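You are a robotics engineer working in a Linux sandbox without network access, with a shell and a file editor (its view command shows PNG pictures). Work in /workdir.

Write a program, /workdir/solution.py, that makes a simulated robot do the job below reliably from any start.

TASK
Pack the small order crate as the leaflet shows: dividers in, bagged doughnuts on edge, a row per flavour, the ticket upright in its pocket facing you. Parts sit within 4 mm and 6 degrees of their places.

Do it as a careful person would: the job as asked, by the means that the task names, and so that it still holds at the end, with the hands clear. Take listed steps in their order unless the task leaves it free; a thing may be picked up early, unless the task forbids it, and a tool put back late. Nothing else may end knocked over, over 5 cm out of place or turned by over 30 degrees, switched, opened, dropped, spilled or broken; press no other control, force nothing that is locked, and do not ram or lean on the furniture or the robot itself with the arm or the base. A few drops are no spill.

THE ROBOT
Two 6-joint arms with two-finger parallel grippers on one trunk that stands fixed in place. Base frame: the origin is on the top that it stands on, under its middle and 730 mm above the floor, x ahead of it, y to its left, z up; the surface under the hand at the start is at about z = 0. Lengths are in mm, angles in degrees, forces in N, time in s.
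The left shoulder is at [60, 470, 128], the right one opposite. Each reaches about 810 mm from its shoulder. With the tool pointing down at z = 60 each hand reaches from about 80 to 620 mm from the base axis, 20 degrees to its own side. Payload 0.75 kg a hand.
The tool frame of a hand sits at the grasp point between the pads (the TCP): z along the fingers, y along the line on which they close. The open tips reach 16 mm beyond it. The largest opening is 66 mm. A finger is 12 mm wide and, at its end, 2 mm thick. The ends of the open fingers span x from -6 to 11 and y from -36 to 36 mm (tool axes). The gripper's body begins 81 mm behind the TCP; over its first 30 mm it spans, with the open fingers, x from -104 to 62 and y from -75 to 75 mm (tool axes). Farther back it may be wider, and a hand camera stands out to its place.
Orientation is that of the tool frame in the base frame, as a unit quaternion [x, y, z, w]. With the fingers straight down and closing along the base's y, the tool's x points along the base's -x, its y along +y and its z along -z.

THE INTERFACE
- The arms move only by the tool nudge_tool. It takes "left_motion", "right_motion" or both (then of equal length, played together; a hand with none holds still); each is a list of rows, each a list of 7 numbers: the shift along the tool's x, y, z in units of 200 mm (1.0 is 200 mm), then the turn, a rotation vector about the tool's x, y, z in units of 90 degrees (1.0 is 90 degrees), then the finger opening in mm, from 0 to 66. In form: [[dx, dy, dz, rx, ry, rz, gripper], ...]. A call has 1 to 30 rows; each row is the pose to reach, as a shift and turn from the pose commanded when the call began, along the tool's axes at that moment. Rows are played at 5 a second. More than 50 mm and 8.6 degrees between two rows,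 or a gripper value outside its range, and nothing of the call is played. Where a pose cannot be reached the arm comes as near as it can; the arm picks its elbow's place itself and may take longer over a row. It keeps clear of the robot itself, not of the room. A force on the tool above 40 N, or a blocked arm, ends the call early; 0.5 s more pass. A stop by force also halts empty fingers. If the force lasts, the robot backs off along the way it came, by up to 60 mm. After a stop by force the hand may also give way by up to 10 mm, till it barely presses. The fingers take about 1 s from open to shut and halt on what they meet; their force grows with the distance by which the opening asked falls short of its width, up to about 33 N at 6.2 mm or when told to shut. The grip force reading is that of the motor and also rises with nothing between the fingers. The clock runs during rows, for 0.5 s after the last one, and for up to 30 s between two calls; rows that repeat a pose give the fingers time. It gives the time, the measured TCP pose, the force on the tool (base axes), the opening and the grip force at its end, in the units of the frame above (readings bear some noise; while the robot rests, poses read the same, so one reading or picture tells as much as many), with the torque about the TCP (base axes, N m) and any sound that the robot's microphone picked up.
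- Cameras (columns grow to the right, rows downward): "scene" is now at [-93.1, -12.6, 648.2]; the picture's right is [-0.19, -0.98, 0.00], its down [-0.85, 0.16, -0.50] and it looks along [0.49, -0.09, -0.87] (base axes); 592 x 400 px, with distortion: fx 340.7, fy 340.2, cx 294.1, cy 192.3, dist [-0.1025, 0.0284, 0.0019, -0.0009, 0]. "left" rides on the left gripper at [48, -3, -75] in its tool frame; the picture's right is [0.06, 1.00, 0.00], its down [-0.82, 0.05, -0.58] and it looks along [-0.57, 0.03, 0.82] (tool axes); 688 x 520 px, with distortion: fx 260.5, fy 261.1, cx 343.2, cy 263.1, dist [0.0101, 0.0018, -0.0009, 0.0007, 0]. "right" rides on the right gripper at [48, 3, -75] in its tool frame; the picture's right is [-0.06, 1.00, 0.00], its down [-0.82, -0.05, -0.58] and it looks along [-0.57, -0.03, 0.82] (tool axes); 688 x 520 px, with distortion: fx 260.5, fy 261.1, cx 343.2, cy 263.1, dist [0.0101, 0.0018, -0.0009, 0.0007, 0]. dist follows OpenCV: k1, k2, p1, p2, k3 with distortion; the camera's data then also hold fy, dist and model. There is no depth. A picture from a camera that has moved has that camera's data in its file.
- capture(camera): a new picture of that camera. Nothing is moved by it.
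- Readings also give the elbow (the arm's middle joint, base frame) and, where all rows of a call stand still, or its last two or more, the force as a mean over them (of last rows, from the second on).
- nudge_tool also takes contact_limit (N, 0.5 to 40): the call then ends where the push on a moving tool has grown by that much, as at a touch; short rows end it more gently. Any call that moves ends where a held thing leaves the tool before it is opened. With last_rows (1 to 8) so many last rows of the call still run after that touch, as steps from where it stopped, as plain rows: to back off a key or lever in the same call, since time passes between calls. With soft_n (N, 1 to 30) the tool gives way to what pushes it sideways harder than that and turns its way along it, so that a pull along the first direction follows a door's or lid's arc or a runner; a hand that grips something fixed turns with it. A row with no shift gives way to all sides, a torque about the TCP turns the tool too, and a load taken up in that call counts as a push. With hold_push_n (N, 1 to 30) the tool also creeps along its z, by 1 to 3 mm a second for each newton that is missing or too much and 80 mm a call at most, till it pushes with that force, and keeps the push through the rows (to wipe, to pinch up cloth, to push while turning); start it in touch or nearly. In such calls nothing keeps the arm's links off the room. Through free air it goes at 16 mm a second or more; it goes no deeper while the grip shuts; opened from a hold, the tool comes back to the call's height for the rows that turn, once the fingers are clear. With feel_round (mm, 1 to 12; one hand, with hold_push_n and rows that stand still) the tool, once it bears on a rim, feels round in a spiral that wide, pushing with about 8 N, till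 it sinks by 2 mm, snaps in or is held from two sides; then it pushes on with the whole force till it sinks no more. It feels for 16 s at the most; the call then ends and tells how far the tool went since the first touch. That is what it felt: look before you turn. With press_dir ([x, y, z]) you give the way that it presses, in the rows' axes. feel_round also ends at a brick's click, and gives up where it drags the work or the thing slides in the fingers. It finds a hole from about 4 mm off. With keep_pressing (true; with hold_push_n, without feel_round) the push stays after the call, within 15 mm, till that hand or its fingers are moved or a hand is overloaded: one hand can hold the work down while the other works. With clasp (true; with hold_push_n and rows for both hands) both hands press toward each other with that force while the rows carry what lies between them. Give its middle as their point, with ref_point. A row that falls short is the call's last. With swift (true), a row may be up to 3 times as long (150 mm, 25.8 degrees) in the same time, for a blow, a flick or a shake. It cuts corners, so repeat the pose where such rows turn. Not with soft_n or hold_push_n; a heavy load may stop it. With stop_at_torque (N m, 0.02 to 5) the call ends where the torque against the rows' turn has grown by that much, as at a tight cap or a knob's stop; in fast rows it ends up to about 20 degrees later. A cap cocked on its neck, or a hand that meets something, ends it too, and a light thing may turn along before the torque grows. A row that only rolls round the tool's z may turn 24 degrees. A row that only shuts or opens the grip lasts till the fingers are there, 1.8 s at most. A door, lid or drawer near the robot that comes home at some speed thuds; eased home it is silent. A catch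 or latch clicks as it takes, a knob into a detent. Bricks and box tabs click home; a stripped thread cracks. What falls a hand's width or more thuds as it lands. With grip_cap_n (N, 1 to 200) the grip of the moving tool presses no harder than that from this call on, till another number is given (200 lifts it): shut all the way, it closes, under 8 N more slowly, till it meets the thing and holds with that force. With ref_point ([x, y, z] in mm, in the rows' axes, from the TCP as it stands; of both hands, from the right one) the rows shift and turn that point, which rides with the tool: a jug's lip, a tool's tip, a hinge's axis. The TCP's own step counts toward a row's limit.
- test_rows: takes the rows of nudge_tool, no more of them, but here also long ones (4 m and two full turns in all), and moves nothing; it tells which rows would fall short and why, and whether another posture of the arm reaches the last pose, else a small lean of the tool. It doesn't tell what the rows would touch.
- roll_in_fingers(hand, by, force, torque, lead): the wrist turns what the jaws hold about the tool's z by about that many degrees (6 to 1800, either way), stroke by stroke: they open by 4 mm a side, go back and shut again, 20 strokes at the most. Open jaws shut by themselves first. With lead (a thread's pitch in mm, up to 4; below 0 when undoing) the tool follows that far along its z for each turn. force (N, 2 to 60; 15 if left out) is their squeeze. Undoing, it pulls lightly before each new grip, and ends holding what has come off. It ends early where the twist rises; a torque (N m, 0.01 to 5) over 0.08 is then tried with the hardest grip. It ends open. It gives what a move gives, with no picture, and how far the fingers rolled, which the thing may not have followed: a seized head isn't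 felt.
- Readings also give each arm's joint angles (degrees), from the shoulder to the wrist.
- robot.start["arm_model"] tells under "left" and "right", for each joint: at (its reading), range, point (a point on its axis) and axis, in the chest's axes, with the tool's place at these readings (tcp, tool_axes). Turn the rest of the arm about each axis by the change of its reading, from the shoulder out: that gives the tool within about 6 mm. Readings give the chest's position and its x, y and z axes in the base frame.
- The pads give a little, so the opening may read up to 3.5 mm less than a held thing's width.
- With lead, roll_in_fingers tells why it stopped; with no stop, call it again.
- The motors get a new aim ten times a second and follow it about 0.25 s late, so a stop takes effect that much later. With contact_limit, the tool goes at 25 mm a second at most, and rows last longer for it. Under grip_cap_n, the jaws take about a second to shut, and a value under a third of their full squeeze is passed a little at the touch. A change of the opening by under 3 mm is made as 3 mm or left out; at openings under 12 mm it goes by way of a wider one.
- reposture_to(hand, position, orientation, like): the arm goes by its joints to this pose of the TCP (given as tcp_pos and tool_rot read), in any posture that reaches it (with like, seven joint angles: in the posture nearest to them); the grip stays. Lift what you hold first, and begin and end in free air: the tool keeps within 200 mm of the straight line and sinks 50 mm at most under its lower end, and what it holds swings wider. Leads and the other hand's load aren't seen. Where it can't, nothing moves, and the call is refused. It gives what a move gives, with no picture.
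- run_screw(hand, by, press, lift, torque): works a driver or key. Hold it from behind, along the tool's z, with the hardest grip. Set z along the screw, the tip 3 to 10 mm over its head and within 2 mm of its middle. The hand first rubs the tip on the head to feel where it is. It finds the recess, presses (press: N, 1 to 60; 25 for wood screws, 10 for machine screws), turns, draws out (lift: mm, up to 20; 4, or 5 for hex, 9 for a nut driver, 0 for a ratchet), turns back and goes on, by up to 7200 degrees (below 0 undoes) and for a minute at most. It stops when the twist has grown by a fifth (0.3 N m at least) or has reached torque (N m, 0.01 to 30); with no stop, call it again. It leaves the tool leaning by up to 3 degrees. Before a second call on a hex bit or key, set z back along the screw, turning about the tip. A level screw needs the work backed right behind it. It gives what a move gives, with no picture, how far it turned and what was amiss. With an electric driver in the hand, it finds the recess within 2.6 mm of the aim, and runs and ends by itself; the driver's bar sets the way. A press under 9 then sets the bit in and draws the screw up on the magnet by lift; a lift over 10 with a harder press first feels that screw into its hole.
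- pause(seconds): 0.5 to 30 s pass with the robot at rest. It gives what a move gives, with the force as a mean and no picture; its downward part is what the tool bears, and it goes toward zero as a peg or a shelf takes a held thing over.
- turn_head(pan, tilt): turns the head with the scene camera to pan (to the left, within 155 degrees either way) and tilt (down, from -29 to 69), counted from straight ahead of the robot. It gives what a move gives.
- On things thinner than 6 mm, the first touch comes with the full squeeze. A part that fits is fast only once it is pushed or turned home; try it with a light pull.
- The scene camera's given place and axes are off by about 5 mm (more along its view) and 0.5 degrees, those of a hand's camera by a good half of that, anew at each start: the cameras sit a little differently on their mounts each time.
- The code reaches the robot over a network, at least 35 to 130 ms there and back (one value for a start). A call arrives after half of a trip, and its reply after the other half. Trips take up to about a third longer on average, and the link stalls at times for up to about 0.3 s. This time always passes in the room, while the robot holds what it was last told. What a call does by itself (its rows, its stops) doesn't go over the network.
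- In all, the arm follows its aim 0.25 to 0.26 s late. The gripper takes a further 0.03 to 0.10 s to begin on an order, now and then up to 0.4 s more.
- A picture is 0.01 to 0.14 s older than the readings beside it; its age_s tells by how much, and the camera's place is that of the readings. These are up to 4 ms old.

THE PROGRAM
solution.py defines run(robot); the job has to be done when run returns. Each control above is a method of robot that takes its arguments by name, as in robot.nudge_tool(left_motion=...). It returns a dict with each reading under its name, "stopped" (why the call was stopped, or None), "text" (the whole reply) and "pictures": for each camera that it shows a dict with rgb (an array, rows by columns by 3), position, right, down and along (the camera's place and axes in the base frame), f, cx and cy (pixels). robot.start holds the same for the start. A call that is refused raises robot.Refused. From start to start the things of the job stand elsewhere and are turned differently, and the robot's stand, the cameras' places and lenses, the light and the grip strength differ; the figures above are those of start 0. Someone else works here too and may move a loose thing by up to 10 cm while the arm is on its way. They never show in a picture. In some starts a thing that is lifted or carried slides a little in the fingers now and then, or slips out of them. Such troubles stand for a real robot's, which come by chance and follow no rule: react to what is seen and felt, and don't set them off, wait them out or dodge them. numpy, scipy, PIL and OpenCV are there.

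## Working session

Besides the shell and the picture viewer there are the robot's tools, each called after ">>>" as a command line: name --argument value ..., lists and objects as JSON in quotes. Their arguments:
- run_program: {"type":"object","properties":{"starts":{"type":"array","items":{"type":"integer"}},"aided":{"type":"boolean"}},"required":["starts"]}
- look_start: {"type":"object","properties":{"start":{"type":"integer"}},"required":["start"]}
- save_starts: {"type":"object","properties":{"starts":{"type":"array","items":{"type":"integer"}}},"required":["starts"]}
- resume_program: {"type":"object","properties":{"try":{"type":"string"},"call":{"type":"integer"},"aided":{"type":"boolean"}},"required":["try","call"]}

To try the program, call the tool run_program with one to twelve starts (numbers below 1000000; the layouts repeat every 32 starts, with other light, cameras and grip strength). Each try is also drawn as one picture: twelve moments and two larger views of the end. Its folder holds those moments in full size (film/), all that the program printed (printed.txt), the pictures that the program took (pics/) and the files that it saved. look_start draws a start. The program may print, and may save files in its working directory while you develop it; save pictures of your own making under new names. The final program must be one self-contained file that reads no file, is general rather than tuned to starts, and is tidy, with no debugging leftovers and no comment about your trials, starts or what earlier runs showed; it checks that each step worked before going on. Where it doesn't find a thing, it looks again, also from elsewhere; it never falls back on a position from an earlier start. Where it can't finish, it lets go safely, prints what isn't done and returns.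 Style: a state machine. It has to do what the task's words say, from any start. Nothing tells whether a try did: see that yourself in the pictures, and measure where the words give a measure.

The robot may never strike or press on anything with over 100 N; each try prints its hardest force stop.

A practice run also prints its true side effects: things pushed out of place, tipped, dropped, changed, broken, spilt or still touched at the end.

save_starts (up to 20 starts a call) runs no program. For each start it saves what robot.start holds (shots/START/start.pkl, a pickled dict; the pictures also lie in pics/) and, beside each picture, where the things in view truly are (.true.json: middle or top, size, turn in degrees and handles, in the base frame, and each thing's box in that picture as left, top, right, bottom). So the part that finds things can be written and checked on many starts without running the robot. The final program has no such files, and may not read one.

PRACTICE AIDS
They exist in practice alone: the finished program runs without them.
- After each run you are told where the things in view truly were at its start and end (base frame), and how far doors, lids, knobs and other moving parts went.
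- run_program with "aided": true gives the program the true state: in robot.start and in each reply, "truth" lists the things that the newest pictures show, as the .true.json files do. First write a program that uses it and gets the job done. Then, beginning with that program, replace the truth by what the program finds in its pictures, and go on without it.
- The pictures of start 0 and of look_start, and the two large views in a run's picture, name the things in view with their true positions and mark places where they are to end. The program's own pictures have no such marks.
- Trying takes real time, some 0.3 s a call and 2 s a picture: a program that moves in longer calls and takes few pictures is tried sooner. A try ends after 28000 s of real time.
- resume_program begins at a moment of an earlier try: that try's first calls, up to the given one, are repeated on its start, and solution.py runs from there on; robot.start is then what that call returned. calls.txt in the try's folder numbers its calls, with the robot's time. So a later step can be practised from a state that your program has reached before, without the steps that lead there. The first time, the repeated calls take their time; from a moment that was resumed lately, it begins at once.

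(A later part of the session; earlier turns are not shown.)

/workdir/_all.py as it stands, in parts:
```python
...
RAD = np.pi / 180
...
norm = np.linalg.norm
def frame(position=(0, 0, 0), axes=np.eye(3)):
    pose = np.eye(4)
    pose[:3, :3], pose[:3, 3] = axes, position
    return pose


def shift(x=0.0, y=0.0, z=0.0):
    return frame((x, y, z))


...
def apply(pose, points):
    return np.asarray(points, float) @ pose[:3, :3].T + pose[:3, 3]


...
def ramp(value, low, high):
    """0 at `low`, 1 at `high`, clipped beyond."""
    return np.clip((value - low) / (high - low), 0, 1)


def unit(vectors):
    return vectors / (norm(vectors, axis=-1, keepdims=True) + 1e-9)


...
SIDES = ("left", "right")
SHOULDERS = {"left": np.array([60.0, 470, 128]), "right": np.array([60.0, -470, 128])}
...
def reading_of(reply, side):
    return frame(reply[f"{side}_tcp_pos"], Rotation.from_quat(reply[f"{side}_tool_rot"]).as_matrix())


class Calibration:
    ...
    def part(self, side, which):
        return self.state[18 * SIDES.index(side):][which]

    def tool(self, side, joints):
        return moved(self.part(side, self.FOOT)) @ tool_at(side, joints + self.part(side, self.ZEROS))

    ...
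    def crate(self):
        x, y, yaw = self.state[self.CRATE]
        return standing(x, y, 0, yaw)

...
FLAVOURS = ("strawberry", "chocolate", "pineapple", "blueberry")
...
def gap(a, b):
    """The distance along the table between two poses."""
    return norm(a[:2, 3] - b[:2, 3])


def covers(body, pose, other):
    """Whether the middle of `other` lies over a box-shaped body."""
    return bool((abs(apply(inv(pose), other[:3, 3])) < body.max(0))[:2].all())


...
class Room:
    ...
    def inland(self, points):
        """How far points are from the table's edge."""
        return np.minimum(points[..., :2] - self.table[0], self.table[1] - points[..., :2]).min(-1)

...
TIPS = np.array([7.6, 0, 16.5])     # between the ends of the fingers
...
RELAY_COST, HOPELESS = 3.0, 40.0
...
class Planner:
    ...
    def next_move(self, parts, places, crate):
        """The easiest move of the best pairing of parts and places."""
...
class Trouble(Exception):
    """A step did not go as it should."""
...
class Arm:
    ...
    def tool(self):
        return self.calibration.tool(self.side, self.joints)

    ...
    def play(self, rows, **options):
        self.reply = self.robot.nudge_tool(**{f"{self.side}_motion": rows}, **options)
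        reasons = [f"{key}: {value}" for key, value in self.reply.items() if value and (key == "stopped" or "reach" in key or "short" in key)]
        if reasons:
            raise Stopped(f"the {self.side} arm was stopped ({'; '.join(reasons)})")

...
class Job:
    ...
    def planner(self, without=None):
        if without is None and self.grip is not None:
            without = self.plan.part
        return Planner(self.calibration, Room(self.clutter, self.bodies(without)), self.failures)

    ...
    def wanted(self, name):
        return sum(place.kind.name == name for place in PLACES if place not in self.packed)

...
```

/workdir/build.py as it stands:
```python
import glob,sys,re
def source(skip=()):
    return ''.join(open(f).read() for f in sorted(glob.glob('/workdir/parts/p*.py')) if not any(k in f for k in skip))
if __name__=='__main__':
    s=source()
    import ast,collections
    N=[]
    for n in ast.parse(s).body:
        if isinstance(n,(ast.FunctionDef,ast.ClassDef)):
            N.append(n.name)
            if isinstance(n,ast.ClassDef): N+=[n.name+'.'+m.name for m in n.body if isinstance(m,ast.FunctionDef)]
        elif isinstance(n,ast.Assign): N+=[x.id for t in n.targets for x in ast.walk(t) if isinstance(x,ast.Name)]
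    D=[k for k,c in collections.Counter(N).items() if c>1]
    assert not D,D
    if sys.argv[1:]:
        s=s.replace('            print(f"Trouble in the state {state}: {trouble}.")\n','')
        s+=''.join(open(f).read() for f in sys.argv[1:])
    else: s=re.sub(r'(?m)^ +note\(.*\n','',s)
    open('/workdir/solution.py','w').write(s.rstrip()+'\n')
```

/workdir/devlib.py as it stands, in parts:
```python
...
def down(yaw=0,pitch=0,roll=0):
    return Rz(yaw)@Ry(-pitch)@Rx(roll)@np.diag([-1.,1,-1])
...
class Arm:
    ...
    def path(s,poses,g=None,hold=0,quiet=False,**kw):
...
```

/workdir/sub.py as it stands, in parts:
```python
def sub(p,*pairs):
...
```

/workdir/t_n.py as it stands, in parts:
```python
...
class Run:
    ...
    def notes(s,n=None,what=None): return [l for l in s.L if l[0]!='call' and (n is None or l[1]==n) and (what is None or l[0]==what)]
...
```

```bash
cd /workdir && export OMP_NUM_THREADS=1 OPENBLAS_NUM_THREADS=1 && grep -n "DOUGHNUT\b\|DOUGHNUT_PIECES\|^BUN\|^BAND" parts/p4_shapes.py | head; cat > t_sc2.py <<'EOF'
from t_n import *
rows=[]
for d in sorted(sum([glob.glob('runs/%s*'%r) for r in sys.argv[1].split(',')],[])):
    if not os.path.exists(d+'/log.pkl'): continue
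    try: R=Run(os.path.basename(d))
    except Exception as e: continue
    calls={l[1]:l for l in R.L if l[0]=='call'}
    for n,l in calls.items():
        if l[3].get('hold_push_n')==4 and n-1 in calls and 'right_tcp_pos' in calls[n-1][4]:
            a,b=calls[n-1][4],l[4]
            side=max(SIDES,key=lambda s:norm(np.array(a[s+'_tcp_pos'])-b[s+'_tcp_pos']))
            A,B=reading_of(a,side),reading_of(b,side)
            way=unit((B-A)[:3,3]*(1,1,0))
            def dn(r,P=A[:3,3]): return min([t for t in r.get('truth',[]) if 'doughnut' in t['name']],key=lambda t:norm((t['centre']-P)[:2]))
            try: t0,t1=dn(a),dn(b)
            except ValueError: continue
            tip=max((apply(A,TIPS+(0,s*33,0)) for s in(-1,1)),key=lambda p:p[2])
            P=[x for x in R.notes(what='part') if x[1]<n][-1]; est=P[5][0]
            c=np.array(t0['centre'])
            if abs(t0['tilt']-90)>5 and len(sys.argv)<3: continue
            zs=[max(t['centre'][2] for t in calls[k][4]['truth'] if t['name']==t0['name']) for k in range(n,n+9) if k in calls and any(t['name']==t0['name'] for t in calls[k][4].get('truth',[]))]
            ws=[calls[k][4].get(side+'_grip_width') for k in range(n,n+7) if k in calls]
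            ok = 20<ws[-1]<65.5 and ws[-1]>38
            rows.append((round((tip-c)@way),os.path.basename(d),n,'r%.0f'%gap(A,frame(SHOULDERS[side])),'st %.0f'%((B-A)[:3,3]@way),'z %.0f>%.0f'%(A[2,3],B[2,3]),'estz %.0f'%(est[2,3]-c[2]),'tilt %.0f'%(np.degrees(np.arccos(abs(est[2,1])))),'ax %.0f'%(est[:3,2]@way),'mv %.0f'%((t1['centre']-c)@way),'z0 %.0f'%c[2],'t1',t1['tilt'],'w',ws[-1],'OK' if ok else '--'))
for r in sorted(rows): print(*r)
EOF
python t_sc2.py 04,039,038,037,036,035 | cut -c1-130
```

```text
80:DOUGHNUT = box(36, 20.5, -36, 36)
81:DOUGHNUT_PIECES = [box(36, 20.5, -22, 22), box(36, 11, -36, 36)]    # the bag narrows toward its top and its foot
82:BUN = np.array([(radius * np.cos(angle), side * y, radius * np.sin(angle))
85:BAND_HALF_WIDTH = 10.5
86:BAND_WING = np.array([(0, 20.0, 20.0), (0, 19.0, 25.0), (0, 16.5, 30.7), (0, 12.0, 35.0)])
87:BAND_FOLD = np.r_[BAND_WING, BAND_WING[::-1] * [1, -1, 1]]
88:BAND_NORMALS = unit(np.cross(X, BAND_FOLD[:-1] - BAND_FOLD[1:]))
90:BAND_SKIN = np.array([(point + x * X, normal) for x in (-6, 0, 6) for point, normal in zip((BAND_FOLD[1:] + BAND_FOLD[:-1]) / 2, BAND_NORMALS)])
91:BUN_SKIN = np.array([(point, unit(point * [1, 3, 1])) for point in BUN[::4] if abs(point[0]) > BAND_HALF_WIDTH + 4 or point[2] < 12])Traceback (most recent call last):
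  File "/workdir/t_sc2.py", line 23, in <module>
    ok = 20<ws[-1]<65.5 and ws[-1]>38
         ^^^^^^^^^^^^^^
TypeError: '<' not supported between instances of 'int' and 'NoneType'
```

```bash
cd /workdir && export OMP_NUM_THREADS=1 OPENBLAS_NUM_THREADS=1 && sed -i "s/ws=\[calls\[k\]\[4\].get(side+'_grip_width') for k in range(n,n+7) if k in calls\]/ws=[calls[k][4].get(side+'_grip_width') for k in range(n,n+8) if k in calls and side+'_grip_width' in calls[k][4]]/" t_sc2.py && python t_sc2.py 04,039,038,037,036,035 | cut -c1-130
```

```text
-2 040_start12 248 r388 st 32 z 55>50 estz -4 tilt 21 ax 0 mv 30 z0 21 t1 75 w 66.0 --
4 035_start8 300 r293 st 27 z 44>40 estz -3 tilt 23 ax -1 mv 13 z0 21 t1 90 w 66.1 --
7 035_start2 472 r477 st 31 z 52>28 estz -0 tilt 0 ax -1 mv 6 z0 21 t1 64 w 55.6 OK
7 045_start114 185 r254 st 33 z 53>39 estz -0 tilt 0 ax -1 mv 14 z0 21 t1 61 w 43.2 OK
8 038_start8 179 r376 st 33 z 52>47 estz 15 tilt 90 ax 0 mv 29 z0 21 t1 93 w 65.8 --
8 043_start23 482 r461 st 33 z 49>25 estz -0 tilt 0 ax -1 mv 10 z0 21 t1 61 w 53.0 OK
9 038_start15 76 r482 st 33 z 53>34 estz 15 tilt 90 ax 0 mv 6 z0 21 t1 120 w 65.8 --
9 038_start8 216 r363 st 34 z 53>43 estz 15 tilt 90 ax 0 mv 14 z0 21 t1 119 w 65.8 --
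9 038_start8 230 r366 st 31 z 52>47 estz 15 tilt 90 ax 0 mv 30 z0 21 t1 91 w 65.8 --
9 043_start21 134 r422 st 32 z 55>28 estz -0 tilt 0 ax -1 mv 7 z0 21 t1 60 w 53.7 OK
10 037_start8 50 r373 st 30 z 52>38 estz 15 tilt 90 ax 0 mv 5 z0 21 t1 121 w 66.1 --
10 038_start8 166 r359 st 34 z 52>45 estz 15 tilt 90 ax 0 mv 18 z0 21 t1 116 w 66.1 --
10 038_start8 190 r383 st 33 z 53>35 estz 15 tilt 90 ax 0 mv 8 z0 21 t1 120 w 66.1 --
11 037_start8 85 r361 st 33 z 49>36 estz 15 tilt 90 ax 0 mv 10 z0 21 t1 117 w 66.1 --
11 037_start8 291 r374 st 36 z 53>34 estz 15 tilt 90 ax 0 mv 10 z0 21 t1 120 w 66.1 --
11 037_start8 329 r355 st 35 z 51>29 estz 15 tilt 90 ax 0 mv 7 z0 21 t1 118 w 66.1 --
11 037_start8 389 r339 st 36 z 52>35 estz 15 tilt 90 ax 0 mv 10 z0 21 t1 122 w 65.5 --
11 038_start15 50 r500 st 30 z 49>30 estz 15 tilt 90 ax 0 mv 6 z0 21 t1 62 w 65.8 --
11 038_start8 50 r378 st 32 z 52>31 estz 15 tilt 90 ax 0 mv 6 z0 21 t1 119 w 65.5 --
11 038_start8 343 r379 st 32 z 53>44 estz 15 tilt 90 ax 0 mv 14 z0 21 t1 120 w 65.8 --
11 038_start8 438 r370 st 31 z 55>43 estz 15 tilt 90 ax 0 mv 10 z0 21 t1 63 w 65.8 --
12 035_start8 657 r466 st 33 z 53>27 estz 1 tilt 0 ax -1 mv 7 z0 21 t1 67 w 56.3 OK
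12 037_start2 51 r478 st 35 z 55>36 estz 15 tilt 90 ax 0 mv 13 z0 21 t1 120 w 66.0 --
12 037_start2 76 r477 st 38 z 55>28 estz 15 tilt 90 ax 0 mv 10 z0 21 t1 126 w 65.6 --
12 037_start8 159 r383 st 35 z 53>39 estz 15 tilt 90 ax 0 mv 13 z0 21 t1 120 w 66.1 --
12 037_start8 173 r367 st 34 z 53>46 estz 15 tilt 90 ax 0 mv 17 z0 21 t1 120 w 66.1 --
12 038_start8 76 r380 st 27 z 64>48 estz 15 tilt 90 ax 0 mv 13 z0 21 t1 90 w 66.1 --
12 038_start8 330 r360 st 32 z 51>40 estz 15 tilt 90 ax 0 mv 12 z0 21 t1 115 w 66.1 --
12 045_start22 719 r315 st 25 z 55>42 estz 2 tilt 11 ax -1 mv 34 z0 21 t1 24 w 65.9 --
13 036_start5 47 r426 st 33 z 55>31 estz 15 tilt 90 ax 0 mv 8 z0 21 t1 59 w 66.0 --
13 036_start5 60 r440 st 27 z 55>44 estz 15 tilt 90 ax 0 mv 13 z0 21 t1 63 w 59.8 OK
13 036_start5 178 r451 st 28 z 54>28 estz 15 tilt 90 ax 0 mv 2 z0 21 t1 62 w 66.0 --
13 037_start2 63 r483 st 36 z 52>30 estz 15 tilt 90 ax 0 mv 11 z0 21 t1 57 w 66.0 --
13 037_start8 150 r383 st 28 z 55>37 estz 15 tilt 90 ax 0 mv 4 z0 21 t1 122 w 65.8 --
13 037_start8 216 r379 st 38 z 59>48 estz 15 tilt 90 ax 0 mv 24 z0 21 t1 89 w 65.8 --
13 037_start8 228 r385 st 35 z 53>33 estz 15 tilt 90 ax 0 mv 10 z0 21 t1 62 w 66.1 --
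13 037_start8 267 r366 st 30 z 53>35 estz 15 tilt 90 ax 0 mv 7 z0 21 t1 124 w 66.1 --
13 037_start8 319 r385 st 34 z 57>39 estz 15 tilt 90 ax 0 mv 10 z0 21 t1 54 w 65.5 --
13 037_start8 343 r386 st 34 z 56>37 estz 15 tilt 90 ax 0 mv 10 z0 21 t1 59 w 66.1 --
13 038_start8 140 r386 st 31 z 57>45 estz 15 tilt 90 ax 0 mv 12 z0 21 t1 61 w 65.5 --
13 043_start23 450 r389 st 35 z 48>26 estz -0 tilt 0 ax -1 mv 11 z0 21 t1 60 w 53.4 OK
13 045_start113 347 r213 st 32 z 52>38 estz -0 tilt 0 ax -1 mv 13 z0 21 t1 62 w 30.7 --
13 045_start22 574 r257 st 23 z 56>43 estz 2 tilt 0 ax -1 mv 10 z0 21 t1 63 w 41.3 OK
14 035_start8 185 r297 st 28 z 53>33 estz -1 tilt 9 ax -1 mv 8 z0 21 t1 69 w 66.1 --
14 036_start5 143 r428 st 31 z 55>36 estz 15 tilt 90 ax 0 mv 10 z0 21 t1 60 w 66.0 --
14 036_start5 277 r440 st 26 z 54>28 estz 15 tilt 90 ax 0 mv 2 z0 21 t1 62 w 65.6 --
14 037_start8 59 r379 st 36 z 54>30 estz 15 tilt 90 ax 0 mv 11 z0 21 t1 121 w 65.8 --
14 037_start8 112 r356 st 25 z 53>42 estz 15 tilt 90 ax 0 mv 9 z0 21 t1 117 w 66.1 --
14 037_start8 305 r359 st 36 z 54>37 estz 15 tilt 90 ax 0 mv 15 z0 21 t1 120 w 66.1 --
14 037_start8 380 r339 st 26 z 49>32 estz 15 tilt 90 ax 0 mv 3 z0 21 t1 119 w 66.1 --
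14 037_start8 424 r389 st 35 z 54>39 estz 15 tilt 90 ax 0 mv 12 z0 21 t1 62 w 66.1 --
14 038_start8 242 r384 st 31 z 54>32 estz 15 tilt 90 ax 0 mv 8 z0 21 t1 120 w 66.1 --
14 038_start8 305 r465 st 15 z 55>51 estz 15 tilt 90 ax 0 mv 4 z0 21 t1 80 w 65.5 --
14 038_start8 371 r366 st 32 z 53>39 estz 15 tilt 90 ax 0 mv 12 z0 21 t1 120 w 66.1 --
14 038_start8 426 r382 st 33 z 56>42 estz 15 tilt 90 ax 0 mv 12 z0 21 t1 60 w 66.1 --
14 039_start22 174 r188 st 32 z 54>40 estz -0 tilt 0 ax -1 mv 12 z0 21 t1 60 w 58.5 OK
14 040_start23 502 r364 st 31 z 55>33 estz 1 tilt 0 ax -1 mv 9 z0 21 t1 62 w 55.4 OK
14 045_start22 492 r222 st 33 z 57>44 estz 3 tilt 0 ax -1 mv 23 z0 21 t1 89 w 65.9 --
14 045_start22 515 r234 st 21 z 56>43 estz 2 tilt 0 ax -1 mv 6 z0 21 t1 63 w 24.6 --
14 045_start22 550 r245 st 31 z 56>44 estz 1 tilt 0 ax -1 mv 18 z0 21 t1 66 w 0.4 --
14 045_start22 673 r275 st 33 z 57>44 estz 2 tilt 9 ax -1 mv 24 z0 21 t1 86 w 65.9 --
14 045_start22 696 r292 st 33 z 54>43 estz 2 tilt 11 ax -1 mv 24 z0 21 t1 87 w 65.9 --
15 036_start5 95 r424 st 31 z 54>36 estz 15 tilt 90 ax 0 mv 10 z0 21 t1 60 w 66.0 --
15 036_start5 130 r429 st 27 z 54>32 estz 15 tilt 90 ax 0 mv 5 z0 21 t1 61 w 66.0 --
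15 036_start5 387 r431 st 31 z 54>38 estz 15 tilt 90 ax 0 mv 11 z0 21 t1 60 w 66.0 --
15 036_start8 61 r367 st 26 z 57>47 estz 15 tilt 90 ax 0 mv 11 z0 21 t1 60 w 59.8 OK
15 037_start8 72 r375 st 32 z 60>47 estz 15 tilt 90 ax 0 mv 19 z0 21 t1 90 w 66.1 --
15 037_start8 183 r362 st 33 z 60>48 estz 15 tilt 90 ax 0 mv 26 z0 21 t1 89 w 65.8 --
15 037_start8 194 r387 st 29 z 55>40 estz 15 tilt 90 ax 0 mv 9 z0 21 t1 59 w 65.8 --
15 037_start8 203 r389 st 36 z 56>39 estz 15 tilt 90 ax 0 mv 15 z0 21 t1 59 w 66.1 --
15 037_start8 402 r371 st 35 z 57>36 estz 15 tilt 90 ax 0 mv 12 z0 21 t1 58 w 66.1 --
15 038_start8 202 r387 st 31 z 52>28 estz 15 tilt 90 ax 0 mv 8 z0 21 t1 121 w 65.8 --
15 038_start8 293 r463 st 31 z 57>45 estz 15 tilt 90 ax 0 mv 13 z0 21 t1 60 w 65.8 --
15 038_start8 316 r460 st 34 z 57>42 estz 15 tilt 90 ax 0 mv 14 z0 21 t1 59 w 66.1 --
15 039_start22 331 r530 st 34 z 52>26 estz -0 tilt 0 ax -1 mv 8 z0 21 t1 60 w 41.7 OK
15 040_start7 238 r303 st 33 z 53>28 estz -0 tilt 0 ax -1 mv 10 z0 21 t1 60 w 53.4 OK
15 044_start104 265 r491 st 34 z 53>26 estz -0 tilt 0 ax -1 mv 8 z0 21 t1 59 w 50.7 OK
15 045_start22 210 r218 st 36 z 53>28 estz -0 tilt 0 ax -1 mv 12 z0 21 t1 60 w 52.6 OK
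15 045_start22 255 r219 st 23 z 54>44 estz -0 tilt 0 ax -1 mv 8 z0 21 t1 64 w 40.2 OK
16 036_start5 72 r441 st 29 z 58>48 estz 15 tilt 90 ax 0 mv 23 z0 21 t1 75 w 62.6 OK
16 036_start5 191 r441 st 32 z 54>35 estz 15 tilt 90 ax 0 mv 13 z0 21 t1 60 w 66.0 --
16 036_start5 216 r445 st 31 z 56>38 estz 15 tilt 90 ax 0 mv 13 z0 21 t1 53 w 66.0 --
16 038_start15 63 r504 st 32 z 49>23 estz 15 tilt 90 ax 0 mv 8 z0 21 t1 58 w 66.0 --
16 038_start8 127 r383 st 32 z 55>38 estz 15 tilt 90 ax 0 mv 10 z0 21 t1 59 w 66.1 --
16 038_start8 152 r368 st 29 z 55>40 estz 15 tilt 90 ax 0 mv 10 z0 21 t1 62 w 66.1 --
16 038_start8 256 r368 st 27 z 53>45 estz 15 tilt 90 ax 0 mv 13 z0 21 t1 118 w 66.1 --
16 038_start8 282 r464 st 24 z 71>59 estz 15 tilt 90 ax 0 mv 16 z0 21 t1 106 w 65.8 --
16 038_start8 386 r363 st 32 z 52>33 estz 15 tilt 90 ax 0 mv 12 z0 21 t1 120 w 66.1 --
16 045_start22 650 r261 st 32 z 56>44 estz 1 tilt 11 ax -1 mv 24 z0 21 t1 86 w 65.9 --
16 045_start7 291 r222 st 33 z 50>36 estz -0 tilt 0 ax -1 mv 16 z0 21 t1 63 w 44.4 OK
16 045_start7 370 r349 st 34 z 53>28 estz -0 tilt 0 ax -1 mv 11 z0 21 t1 61 w 53.9 OK
17 035_start8 223 r282 st 31 z 56>32 estz -0 tilt 0 ax -1 mv 8 z0 21 t1 67 w 66.1 --
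17 035_start8 242 r286 st 30 z 56>34 estz -0 tilt 0 ax -1 mv 9 z0 21 t1 67 w 66.1 --
17 035_start8 319 r288 st 31 z 56>32 estz -0 tilt 0 ax -1 mv 8 z0 21 t1 67 w 66.1 --
17 035_start8 338 r276 st 31 z 56>32 estz -0 tilt 0 ax -1 mv 9 z0 21 t1 67 w 55.3 OK
17 036_start5 83 r445 st 26 z 54>28 estz 15 tilt 90 ax 0 mv 5 z0 21 t1 62 w 59.8 OK
17 036_start5 119 r442 st 29 z 56>48 estz 15 tilt 90 ax 0 mv 23 z0 21 t1 74 w 65.6 --
17 036_start5 204 r431 st 26 z 55>43 estz 15 tilt 90 ax 0 mv 13 z0 21 t1 60 w 59.8 OK
17 036_start5 253 r422 st 22 z 55>47 estz 15 tilt 90 ax 0 mv 18 z0 21 t1 78 w 59.8 OK
17 036_start5 290 r451 st 30 z 54>31 estz 15 tilt 90 ax 0 mv 9 z0 21 t1 58 w 66.0 --
17 036_start5 338 r438 st 30 z 54>30 estz 15 tilt 90 ax 0 mv 9 z0 21 t1 56 w 66.0 --
17 036_start5 363 r432 st 30 z 56>48 estz 15 tilt 90 ax 0 mv 22 z0 21 t1 107 w 62.6 OK
17 036_start5 374 r444 st 27 z 54>28 estz 15 tilt 90 ax 0 mv 5 z0 21 t1 118 w 66.0 --
17 037_start8 123 r356 st 35 z 54>44 estz 15 tilt 90 ax 0 mv 27 z0 21 t1 91 w 66.1 --
17 037_start8 253 r387 st 35 z 56>38 estz 15 tilt 90 ax 0 mv 15 z0 21 t1 60 w 66.1 --
17 038_start15 89 r506 st 30 z 50>22 estz 15 tilt 90 ax 0 mv 7 z0 21 t1 58 w 66.0 --
17 038_start8 63 r386 st 32 z 57>39 estz 15 tilt 90 ax 0 mv 12 z0 21 t1 59 w 66.1 --
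17 038_start8 114 r371 st 33 z 56>38 estz 15 tilt 90 ax 0 mv 12 z0 21 t1 57 w 66.1 --
17 039_start11 292 r321 st 33 z 54>30 estz -0 tilt 0 ax -1 mv 11 z0 21 t1 62 w 53.5 OK
17 040_start12 271 r400 st 32 z 56>30 estz -0 tilt 0 ax -1 mv 7 z0 21 t1 61 w 53.5 OK
17 043_start12 206 r429 st 33 z 56>29 estz -0 tilt 0 ax -1 mv 10 z0 21 t1 59 w 54.0 OK
17 043_start28 374 r366 st 32 z 54>33 estz -0 tilt 0 ax -1 mv 10 z0 21 t1 60 w 56.6 OK
17 045_start113 239 r258 st 32 z 55>33 estz -0 tilt 0 ax -1 mv 10 z0 21 t1 61 w 41.3 OK
18 035_start2 423 r386 st 31 z 52>25 estz -0 tilt 0 ax -1 mv 9 z0 21 t1 66 w 40.8 OK
18 035_start8 204 r278 st 32 z 56>32 estz -0 tilt 0 ax -1 mv 10 z0 21 t1 68 w 66.1 --
18 035_start8 261 r277 st 29 z 56>31 estz -0 tilt 0 ax -1 mv 8 z0 21 t1 66 w 66.1 --
18 035_start8 281 r281 st 32 z 56>32 estz -0 tilt 0 ax -1 mv 10 z0 21 t1 68 w 66.1 --
18 036_start5 229 r434 st 26 z 55>27 estz 15 tilt 90 ax 0 mv 3 z0 21 t1 61 w 66.0 --
18 036_start5 314 r403 st 32 z 56>48 estz 15 tilt 90 ax 0 mv 26 z0 21 t1 98 w 62.9 OK
18 036_start5 351 r437 st 25 z 53>43 estz 15 tilt 90 ax 0 mv 12 z0 21 t1 60 w 59.8 OK
18 036_start8 50 r376 st 27 z 58>50 estz 15 tilt 90 ax 0 mv 20 z0 21 t1 88 w 58.1 OK
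18 037_start8 137 r361 st 34 z 51>42 estz 15 tilt 90 ax 0 mv 28 z0 21 t1 91 w 66.1 --
18 038_start8 88 r381 st 31 z 55>41 estz 15 tilt 90 ax 0 mv 14 z0 21 t1 60 w 66.1 --
18 038_start8 450 r378 st 31 z 56>40 estz 15 tilt 90 ax 0 mv 13 z0 21 t1 60 w 65.5 --
18 044_start113 577 r185 st 32 z 55>45 estz -0 tilt 0 ax -1 mv 19 z0 21 t1 66 w 27.2 --
18 044_start113 657 r162 st 31 z 55>45 estz -0 tilt 0 ax -1 mv 21 z0 21 t1 90 w 65.9 --
19 036_start5 108 r442 st 24 z 53>47 estz 15 tilt 90 ax 0 mv 21 z0 21 t1 82 w 59.8 OK
19 036_start5 156 r444 st 23 z 55>47 estz 15 tilt 90 ax 0 mv 20 z0 21 t1 84 w 59.8 OK
19 036_start5 167 r448 st 29 z 56>48 estz 15 tilt 90 ax 0 mv 24 z0 21 t1 78 w 62.9 OK
19 036_start5 325 r454 st 26 z 53>27 estz 15 tilt 90 ax 0 mv 7 z0 21 t1 61 w 66.0 --
19 036_start5 422 r446 st 23 z 52>46 estz 15 tilt 90 ax 0 mv 19 z0 21 t1 79 w 66.0 --
19 036_start8 73 r376 st 28 z 61>52 estz 15 tilt 90 ax 0 mv 21 z0 21 t1 80 w 63.0 OK
19 037_start8 99 r380 st 33 z 55>47 estz 15 tilt 90 ax 0 mv 25 z0 21 t1 89 w 66.1 --
19 037_start8 241 r378 st 35 z 56>48 estz 15 tilt 90 ax 0 mv 28 z0 21 t1 88 w 66.1 --
19 037_start8 278 r360 st 32 z 51>42 estz 15 tilt 90 ax 0 mv 26 z0 21 t1 90 w 66.1 --
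19 037_start8 368 r354 st 35 z 56>47 estz 15 tilt 90 ax 0 mv 27 z0 21 t1 90 w 66.1 --
19 037_start8 415 r376 st 24 z 56>38 estz 15 tilt 90 ax 0 mv 6 z0 21 t1 55 w 66.1 --
19 038_start8 101 r372 st 30 z 55>35 estz 15 tilt 90 ax 0 mv 11 z0 21 t1 61 w 66.1 --
19 038_start8 270 r366 st 32 z 52>28 estz 15 tilt 90 ax 0 mv 0 z0 21 t1 90 w 66.1 --
19 038_start8 356 r370 st 29 z 53>28 estz 15 tilt 90 ax 0 mv 9 z0 21 t1 119 w 65.8 --
19 038_start8 400 r368 st 31 z 56>35 estz 15 tilt 90 ax 0 mv 12 z0 21 t1 57 w 65.5 --
19 038_start8 413 r387 st 30 z 55>36 estz 15 tilt 90 ax 0 mv 11 z0 21 t1 61 w 65.5 --
19 043_start28 235 r446 st 32 z 54>33 estz -0 tilt 0 ax -1 mv 11 z0 21 t1 60 w 56.1 OK
20 036_start5 242 r443 st 28 z 53>46 estz 15 tilt 90 ax 0 mv 26 z0 21 t1 80 w 58.1 OK
20 036_start5 303 r452 st 22 z 54>47 estz 15 tilt 90 ax 0 mv 21 z0 21 t1 80 w 59.8 OK
20 036_start5 400 r430 st 23 z 55>47 estz 15 tilt 90 ax 0 mv 19 z0 21 t1 83 w 59.8 OK
20 036_start5 411 r445 st 29 z 56>48 estz 15 tilt 90 ax 0 mv 25 z0 21 t1 78 w 62.9 OK
20 036_start8 84 r355 st 25 z 56>50 estz 15 tilt 90 ax 0 mv 20 z0 21 t1 80 w 59.8 OK
20 037_start8 356 r386 st 32 z 55>47 estz 15 tilt 90 ax 0 mv 26 z0 21 t1 89 w 66.1 --
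21 036_start5 265 r419 st 14 z 56>49 estz 15 tilt 90 ax 0 mv 9 z0 21 t1 80 w 62.6 OK
53 036_start8 96 r343 st 30 z 54>28 estz 15 tilt 90 ax 0 mv 0 z0 21 t1 90 w 58.1 OK
```

```bash
cd /workdir && export OMP_NUM_THREADS=1 OPENBLAS_NUM_THREADS=1 && cp -r parts parts_v5 && cat sub.py && python - <<'EOF'
from sub import sub
sub('p7',
("""        start = self.calibration.tool(self.side, self.goal)
        shares = np.r_[np.zeros(6), np.linspace(0, 0.5, 9), np.linspace(0.5, 1, 9), np.ones(6)]
""","""        start, still = self.calibration.tool(self.side, self.goal), self.rows([self.command] * 8)
        shares = np.r_[np.zeros(6), np.linspace(0, 0.5, 9), np.linspace(0.5, 1, 9), np.ones(6)]
"""),
("""            self.play(rows, hold_push_n=push, press_dir=down.tolist(), grip_cap_n=6)
""","""            for batch in (still, rows):
                self.play(batch, hold_push_n=push, press_dir=down.tolist(), grip_cap_n=6)
"""))
sub('p6',
("shift(0, 16 - tipped / 6, 7)","shift(0, 14 - tipped / 8, 7)"),
("""            cost += 8 * ramp(gap(part.pose, frame(SHOULDERS[side])), 230, 160)
""","""            cost += 8 * ramp(gap(part.pose, frame(SHOULDERS[side])), 230, 160) + 20 * ramp(self.room.inland(ahead), 45, 0)
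"""),
("""        self.kind, self.pose = kind, pose
        self.look""","""        self.kind, self.pose, self.in_crate = kind, pose, in_crate
        self.look"""))
sub('p5',("np.cos(9 * RAD)","np.cos(13 * RAD)"))
sub('p8',
("""    def missing(self):
        \"\"\"The flavours of which fewer doughnuts are known than are wanted.\"\"\"
        return [name for name in FLAVOURS if sum(part.kind.name == name for part in self.parts) < self.wanted(name)]
""","""    def lacking(self, name):
        \"\"\"How many more parts of a kind are wanted than are known.\"\"\"
        return self.wanted(name) - sum(part.kind.name == name for part in self.parts)

    def missing(self):
        return [name for name in FLAVOURS if self.lacking(name) > 0]
"""),
("""        before, self.parts = self.parts, []
""","""        before, self.parts = self.parts, [part for part in self.parts if part.in_crate and part.kind.name not in FLAVOURS]
"""),
("""        count = self.wanted("divider")
""","""        count = self.lacking("divider")
"""),
("""[:1] if self.wanted("ticket") else []""","""[:1] if self.lacking("ticket") else []"""),
("""        if plan.cost > HOPELESS:
            raise Trouble("no arm can make the next move")""","""        if plan.cost > HOPELESS + 3 * self.troubles:
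            raise Trouble("no arm can make the next move")"""),
("""if covers(self.crate.kind.body, crate, part.pose)]
        parts = inside[:1] or parts""","""if part.in_crate or covers(self.crate.kind.body, crate, part.pose)]
        parts = inside[:1] or parts"""),
("""            move = self.planner().next_move(standing_parts, places, crate)""","""            move = self.planner(*inside[:1]).next_move(standing_parts, places, crate)"""),
("""            return move if move.cost < HOPELESS else plan""","""            return move if move.cost < max(plan.cost, HOPELESS) else plan"""))
EOF
python build.py x_dev.py x_foot.py && sed -n 1,30p t_plan.py
```

```text
def sub(p,*pairs):
    import glob
    p=glob.glob('/workdir/parts/'+p+'*')[0] if len(p)==2 else p
    s=open(p).read()
    for a,b in pairs:
        assert a in s,(p,a)
        s=s.replace(a,b)
    open(p,'w').write(s)
from dev import *
from lay import things
import sys
from multiprocessing import Pool
def desc(p):
    if p.side is None: return 'NONE'
    T=p.hold.tool;lean=np.degrees(np.arctan2(T[2,0],-T[2,2]))*-1
    return '%s%d%s%s'%(p.side[0],round(lean),'' if p.hold.square else 't','' if p.place else '>')+('(%.0f)'%p.cost if p.cost>2.5 else '')
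def world(s):
    v=View('scene',pic(f'shots/{s}/pics/000_scene.png'),Balance());c=find_crate(v);T=things(s)
    B=[(KINDS['crate'].body,c)]+[(TRAY,f.pose) for f in find_trays(v,c)]+[(DIVIDER,f.pose) for f in find_dividers(v,2)[:2]]+[(TICKET,f.pose) for f in find_tickets(v)[:1]]
    B+=[(TICKET_BLOCK,p) for b,p in B if b is TICKET]+[(DIVIDER_HOLDER,p@shift(y=20)) for b,p in B if b is DIVIDER][:1]
    B+=[(DOUGHNUT,f.pose) for fl in FLAVOURS for f in find_doughnuts(v,fl)]
    C=clutter_of([v],B);C[:,260:]=np.minimum(C[:,260:],np.where(GRID[:,260:,0]<200,10,np.where(GRID[:,260:,0]<400,30,130)))
    return C,[(b,p) for b,p in B if b is TRAY or b is TICKET_BLOCK or b is DIVIDER_HOLDER],T
def one(s):
    C,B,T=W[s];P=[];t0=time.time()
    for t in T:
        n=t['name'];k=[k for k in KINDS if k+' doughnut' in n or n.endswith(k)]
        if k and k[0]=='crate': crate=standing(*t['centre'][:2],0,t['yaw'])@shift(y=-3.5)
        elif k: P.append(Part(KINDS[k[0]],standing(*t['centre'],t['yaw']+90*(k[0]=='divider'))))
    o='%2d'%s
    if abs(yaw_of(crate)+90)>20: crate=standing(260,np.mean([p[1,3] for b,p in B if b is TRAY]) if sum(b is TRAY for b,p in B)==2 else -50,0,-90);o+='*'
    cal=Calibration({});done=[]
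    for step in STEPS:
        step=list(step);o+=' |'
        for _ in range(7):
            if not step: break
            pl=Planner(cal,Room(C,B+[(p.kind.body,p.pose) for p in P]+[(q,crate) for q in CRATE_PIECES]),[])
            plan=pl.next_move([p for p in P if p.kind is step[0].kind],step,crate);o+=' '+desc(plan)
```

>>> run_program --starts '[22,114,113,7]' --aided true

```text
start 22: the program ran to its end; ended at 1737 s after 700 calls; force stops 8, the hardest at 43 N; side effects: none; picture: runs/046_start22/film.png
truly, at the start (base frame, mm): small order crate middle [354.0, -58.0, 37.0], turned -85.0 degrees; sealed strawberry doughnut middle [144.0, 107.0, 36.0], turned 106.0 degrees; sealed strawberry doughnut middle [198.0, 263.0, 36.0], turned 17.0 degrees; sealed strawberry doughnut middle [300.0, -264.0, 40.0], turned -93.0 degrees; sealed chocolate doughnut middle [154.0, -61.0, 36.0], turned 33.0 degrees; sealed chocolate doughnut middle [462.0, 172.0, 36.0], turned 92.0 degrees; sealed chocolate doughnut middle [252.0, -501.0, 36.0], turned 153.0 degrees; sealed pineapple doughnut middle [258.0, 399.0, 36.0], turned -104.0 degrees; sealed pineapple doughnut middle [467.0, -261.0, 36.0], turned -96.0 degrees; sealed pineapple doughnut middle [296.0, -347.0, 40.0], turned -93.0 degrees; crate divider middle [403.0, -437.0, 46.0], turned -86.0 degrees; crate divider middle [405.0, -477.0, 46.0], turned -86.0 degrees; order ticket middle [405.0, 347.0, 39.0], turned -114.0 degrees; sealed blueberry doughnut middle [328.0, 135.0, 40.0], turned -90.0 degrees; sealed blueberry doughnut middle [353.0, -350.0, 40.0], turned -93.0 degrees; ribbed steel tray middle [328.0, 177.0, 8.0], turned -90.0 degrees
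truly, at the end (base frame, mm): small order crate middle [353.0, -58.0, 37.0], turned -85.0 degrees; sealed strawberry doughnut middle [344.0, 24.0, 40.0], turned -84.0 degrees; sealed strawberry doughnut middle [399.0, 32.0, 40.0], turned 95.0 degrees; sealed strawberry doughnut middle [286.0, 18.0, 40.0], turned -85.0 degrees; sealed chocolate doughnut middle [97.0, -128.0, 36.0], turned -180.0 degrees; sealed chocolate doughnut middle [462.0, 172.0, 36.0], turned 92.0 degrees; sealed chocolate doughnut middle [214.0, -575.0, 21.0], turned 158.0 degrees; sealed pineapple doughnut middle [258.0, 399.0, 36.0], turned -104.0 degrees; sealed pineapple doughnut middle [467.0, -261.0, 36.0], turned -96.0 degrees; sealed pineapple doughnut middle [296.0, -347.0, 40.0], turned -93.0 degrees; crate divider middle [346.0, -17.0, 42.0], turned -85.0 degrees; crate divider middle [354.0, -99.0, 42.0], turned 95.0 degrees; order ticket middle [405.0, 347.0, 39.0], turned -114.0 degrees; piston middle [448.0, 500.0, 62.0], turned -90.0 degrees; pump barrel middle [448.0, 580.0, 38.0], turned -90.0 degrees; return spring middle [378.0, 500.0, 15.0], turned -90.0 degrees
[98] TROUBLE align: dropped on purpose
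[152] TROUBLE set_down: the strawberry has left the fingers
[214] TROUBLE grasp: the left arm was stopped (stopped: stopped in row 7 (left hand): the held thing left the tool
[383] TROUBLE align: dropped on purpose
[446] TROUBLE align: dropped on purpose
[537] TROUBLE grasp: the right arm was stopped (stopped: stopped in row 9 (right hand): the held thing left the to
[550] TROUBLE examine: the right arm was stopped (stopped: stopped in row 23 (right hand): the force on the tool p
[598] TROUBLE examine: the right arm was stopped (stopped: stopped in row 24 (right hand): the force on the tool p
[600] TROUBLE survey: the right arm was stopped (stopped: stopped in row 15 (right hand): the force on the tool pa
[632] TROUBLE survey: the right arm was stopped (stopped: stopped in row 5 (right hand): the force on the tool pas
[634] TROUBLE survey: the right arm was stopped (stopped: stopped in row 5 (right hand): the force on the tool pas
[666] TROUBLE survey: the right arm was stopped (stopped: stopped in row 6 (right hand): the force on the tool pas
[668] TROUBLE survey: the right arm was stopped (stopped: stopped in row 6 (right hand): the force on the tool pas
[700] TROUBLE survey: the right arm was stopped (stopped: stopped in row 10 (right hand): the force on the tool pa
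^^^^^^^^^^^^^^^^
SystemError: dev limit

0.7/0 1.3/0 1.7/0 1.9/1 2.7/0 206.2/85 256.3/3 232.1/3 201.1/8 163.0/11 136.0/11 401.0/29
cpu 406

start 114: the program ran to its end; ended at 1792 s after 822 calls; force stops 0; side effects: none; picture: runs/046_start114/film.png
truly, at the start (base frame, mm): small order crate middle [239.0, -183.0, 37.0], turned 170.0 degrees; sealed strawberry doughnut middle [187.0, 107.0, 36.0], turned -80.0 degrees; sealed strawberry doughnut middle [456.0, -154.0, 36.0], turned 80.0 degrees; sealed strawberry doughnut middle [381.0, -661.0, 36.0], turned -16.0 degrees; sealed chocolate doughnut middle [429.0, 204.0, 36.0], turned 12.0 degrees; sealed chocolate doughnut middle [113.0, -17.0, 36.0], turned 167.0 degrees; sealed chocolate doughnut middle [472.0, -316.0, 36.0], turned 116.0 degrees; sealed pineapple doughnut middle [466.0, 23.0, 36.0], turned -178.0 degrees; sealed pineapple doughnut middle [148.0, -346.0, 36.0], turned -78.0 degrees; sealed pineapple doughnut middle [328.0, -459.0, 40.0], turned -90.0 degrees; crate divider middle [261.0, -544.0, 46.0], turned -95.0 degrees; crate divider middle [257.0, -584.0, 46.0], turned -95.0 degrees; order ticket middle [193.0, 220.0, 39.0], turned -85.0 degrees; sealed blueberry doughnut middle [385.0, -459.0, 40.0], turned -90.0 degrees; pump barrel middle [448.0, 480.0, 38.0], turned -90.0 degrees; piston middle [448.0, 400.0, 62.0], turned -90.0 degrees
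truly, at the end (base frame, mm): small order crate middle [290.0, -190.0, 37.0], turned -90.0 degrees; sealed strawberry doughnut middle [230.0, -108.0, 40.0], turned 90.0 degrees; sealed strawberry doughnut middle [345.0, -106.0, 40.0], turned -90.0 degrees; sealed strawberry doughnut middle [287.0, -106.0, 40.0], turned -90.0 degrees; sealed chocolate doughnut middle [229.0, -192.0, 40.0], turned 90.0 degrees; sealed chocolate doughnut middle [345.0, -189.0, 40.0], turned 90.0 degrees; sealed chocolate doughnut middle [287.0, -189.0, 40.0], turned -90.0 degrees; sealed pineapple doughnut middle [345.0, -273.0, 40.0], turned 90.0 degrees; sealed pineapple doughnut middle [230.0, -274.0, 40.0], turned 90.0 degrees; sealed pineapple doughnut middle [288.0, -273.0, 40.0], turned 91.0 degrees; crate divider middle [287.0, -231.0, 42.0], turned -90.0 degrees; crate divider middle [287.0, -148.0, 42.0], turned -90.0 degrees; order ticket middle [385.0, -190.0, 79.0], turned -90.0 degrees; sealed blueberry doughnut middle [385.0, -459.0, 40.0], turned -90.0 degrees; pump barrel middle [448.0, 480.0, 38.0], turned -90.0 degrees; piston middle [448.0, 400.0, 62.0], turned -90.0 degrees
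[108] TROUBLE grasp: the strawberry is not where it was
[143] TROUBLE align: dropped on purpose
[235] TROUBLE align: dropped on purpose
[359] TROUBLE align: dropped on purpose
[770] TROUBLE approach: the ticket is not where it was
[782] TROUBLE approach: the ticket is not where it was
The crate is packed.
1.0/0 1.0/0 1.3/0 1.3/0 1.9/0 2.2/0 1.3/0 1.9/0 1.3/0 1.7/1 1.7/0 0.1/0
cpu 311

start 113: the program ran to its end; ended at 2709 s after 1055 calls; force stops 0; side effects: none; picture: runs/046_start113/film.png
truly, at the start (base frame, mm): small order crate middle [209.0, -47.0, 37.0], turned 176.0 degrees; sealed strawberry doughnut middle [216.0, 145.0, 40.0], turned -92.0 degrees; sealed strawberry doughnut middle [402.0, 416.0, 36.0], turned -53.0 degrees; sealed strawberry doughnut middle [402.0, 42.0, 36.0], turned -176.0 degrees; sealed chocolate doughnut middle [49.0, 328.0, 36.0], turned -31.0 degrees; sealed chocolate doughnut middle [356.0, 335.0, 36.0], turned 3.0 degrees; sealed chocolate doughnut middle [396.0, -115.0, 36.0], turned -147.0 degrees; sealed pineapple doughnut middle [97.0, 230.0, 36.0], turned 135.0 degrees; sealed pineapple doughnut middle [75.0, -200.0, 36.0], turned -170.0 degrees; sealed pineapple doughnut middle [80.0, -327.0, 36.0], turned -146.0 degrees; crate divider middle [309.0, -416.0, 46.0], turned -65.0 degrees; crate divider middle [326.0, -452.0, 46.0], turned -65.0 degrees; order ticket middle [251.0, 363.0, 39.0], turned -88.0 degrees; sealed blueberry doughnut middle [273.0, 142.0, 40.0], turned -92.0 degrees; divider holder middle [317.0, -434.0, 13.0], turned -65.0 degrees; ribbed steel tray middle [275.0, 184.0, 8.0], turned -92.0 degrees
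truly, at the end (base frame, mm): small order crate middle [229.0, -37.0, 37.0], turned -90.0 degrees; sealed strawberry doughnut middle [281.0, 47.0, 40.0], turned -90.0 degrees; sealed strawberry doughnut middle [225.0, 45.0, 40.0], turned 90.0 degrees; sealed strawberry doughnut middle [168.0, 46.0, 40.0], turned -90.0 degrees; sealed chocolate doughnut middle [368.0, 437.0, 36.0], turned -180.0 degrees; sealed chocolate doughnut middle [225.0, -37.0, 40.0], turned 90.0 degrees; sealed chocolate doughnut middle [282.0, -37.0, 40.0], turned 90.0 degrees; sealed pineapple doughnut middle [97.0, 230.0, 36.0], turned 135.0 degrees; sealed pineapple doughnut middle [75.0, -200.0, 36.0], turned -170.0 degrees; sealed pineapple doughnut middle [80.0, -327.0, 36.0], turned -146.0 degrees; crate divider middle [225.0, -79.0, 42.0], turned -90.0 degrees; crate divider middle [226.0, 5.0, 42.0], turned -90.0 degrees; order ticket middle [260.0, 361.0, 39.0], turned -98.0 degrees; leaflet middle [562.0, -8.0, 133.0], turned -88.0 degrees; sealed blueberry doughnut middle [273.0, 142.0, 40.0], turned -92.0 degrees; ribbed steel tray middle [275.0, 184.0, 8.0], turned -92.0 degrees
[131] TROUBLE align: dropped on purpose
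[223] TROUBLE align: dropped on purpose
[364] TROUBLE align: dropped on purpose
[445] TROUBLE grasp: the left arm was stopped (stopped: stopped in row 9 (left hand): the held thing left the tool
[459] TROUBLE align: the chocolate has left the fingers
[503] TROUBLE choose: no chocolate is in sight
[583] TROUBLE choose: no chocolate is in sight
[661] TROUBLE choose: no chocolate is in sight
[740] TROUBLE choose: no chocolate is in sight
[819] TROUBLE choose: no chocolate is in sight
[897] TROUBLE choose: no chocolate is in sight
[976] TROUBLE choose: no chocolate is in sight
[1055] TROUBLE choose: no chocolate is in sight
^^^^^^^^^^^^^^^^
SystemError: dev limit

1.0/0 1.0/0 0.9/0 1.3/0 1.9/0 56.5/0 0.9/0 0.9/0 123.1/80 170.5/80 222.4/80 405.1/8
cpu 725

start 7: the program ran to its end; ended at 2726 s after 1114 calls; force stops 0; side effects: jf spring was pushed out of place; picture: runs/046_start7/film.png
truly, at the start (base frame, mm): small order crate middle [348.0, -79.0, 37.0], turned -87.0 degrees; sealed strawberry doughnut middle [151.0, 63.0, 36.0], turned -122.0 degrees; sealed strawberry doughnut middle [128.0, 243.0, 36.0], turned -99.0 degrees; sealed strawberry doughnut middle [288.0, -576.0, 36.0], turned -27.0 degrees; sealed chocolate doughnut middle [271.0, 219.0, 40.0], turned -90.0 degrees; sealed chocolate doughnut middle [386.0, 337.0, 36.0], turned 157.0 degrees; sealed chocolate doughnut middle [175.0, -90.0, 36.0], turned 143.0 degrees; sealed pineapple doughnut middle [518.0, 202.0, 36.0], turned 77.0 degrees; sealed pineapple doughnut middle [177.0, -193.0, 36.0], turned 33.0 degrees; sealed pineapple doughnut middle [240.0, -372.0, 36.0], turned -98.0 degrees; crate divider middle [307.0, -457.0, 46.0], turned -86.0 degrees;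 crate divider middle [309.0, -497.0, 46.0], turned -86.0 degrees; order ticket middle [280.0, 348.0, 39.0], turned -94.0 degrees; piston middle [448.0, 500.0, 62.0], turned -90.0 degrees; return spring middle [378.0, 500.0, 15.0], turned -90.0 degrees; pump barrel middle [448.0, 580.0, 38.0], turned -90.0 degrees
truly, at the end (base frame, mm): small order crate middle [354.0, -85.0, 37.0], turned -89.0 degrees; sealed strawberry doughnut middle [293.0, -2.0, 40.0], turned 91.0 degrees; sealed strawberry doughnut middle [350.0, -4.0, 40.0], turned -89.0 degrees; sealed strawberry doughnut middle [407.0, 1.0, 40.0], turned 91.0 degrees; sealed chocolate doughnut middle [350.0, -85.0, 40.0], turned -88.0 degrees; sealed chocolate doughnut middle [293.0, -86.0, 40.0], turned 91.0 degrees; sealed chocolate doughnut middle [407.0, -85.0, 40.0], turned -90.0 degrees; sealed pineapple doughnut middle [352.0, -166.0, 40.0], turned -89.0 degrees; sealed pineapple doughnut middle [409.0, -167.0, 40.0], turned -90.0 degrees; sealed pineapple doughnut middle [294.0, -168.0, 40.0], turned 90.0 degrees; crate divider middle [352.0, -127.0, 42.0], turned -89.0 degrees; crate divider middle [350.0, -43.0, 42.0], turned -89.0 degrees; order ticket middle [332.0, 361.0, 1.0], turned -94.0 degrees; ticket holder middle [280.0, 348.0, 12.0], turned -94.0 degrees; plunger knob middle [308.0, 503.0, 15.0], turned -90.0 degrees; nozzle nut middle [243.0, 505.0, 8.0], turned -90.0 degrees
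[96] TROUBLE align: dropped on purpose
[236] TROUBLE align: dropped on purpose
[301] TROUBLE align: dropped on purpose
[408] TROUBLE grasp: the left arm was stopped (stopped: stopped in row 6 (left hand): the held thing left the tool
[744] TROUBLE approach: the ticket is not where it was
[754] TROUBLE approach: the ticket is not where it was
[764] TROUBLE approach: the ticket is not where it was
[814] TROUBLE approach: the ticket is not where it was
[864] TROUBLE approach: the ticket is not where it was
[914] TROUBLE approach: the ticket is not where it was
[964] TROUBLE approach: the ticket is not where it was
[1014] TROUBLE approach: the ticket is not where it was
[1064] TROUBLE approach: the ticket is not where it was
[1114] TROUBLE approach: the ticket is not where it was
^^^^^^^^^^^^^^^^
SystemError: dev limit

0.9/0 1.1/0 1.6/0 2.3/0 2.4/0 0.9/0 0.9/1 1.3/1 1.6/1 2.2/0 0.7/1 466.1/90
cpu 700
```

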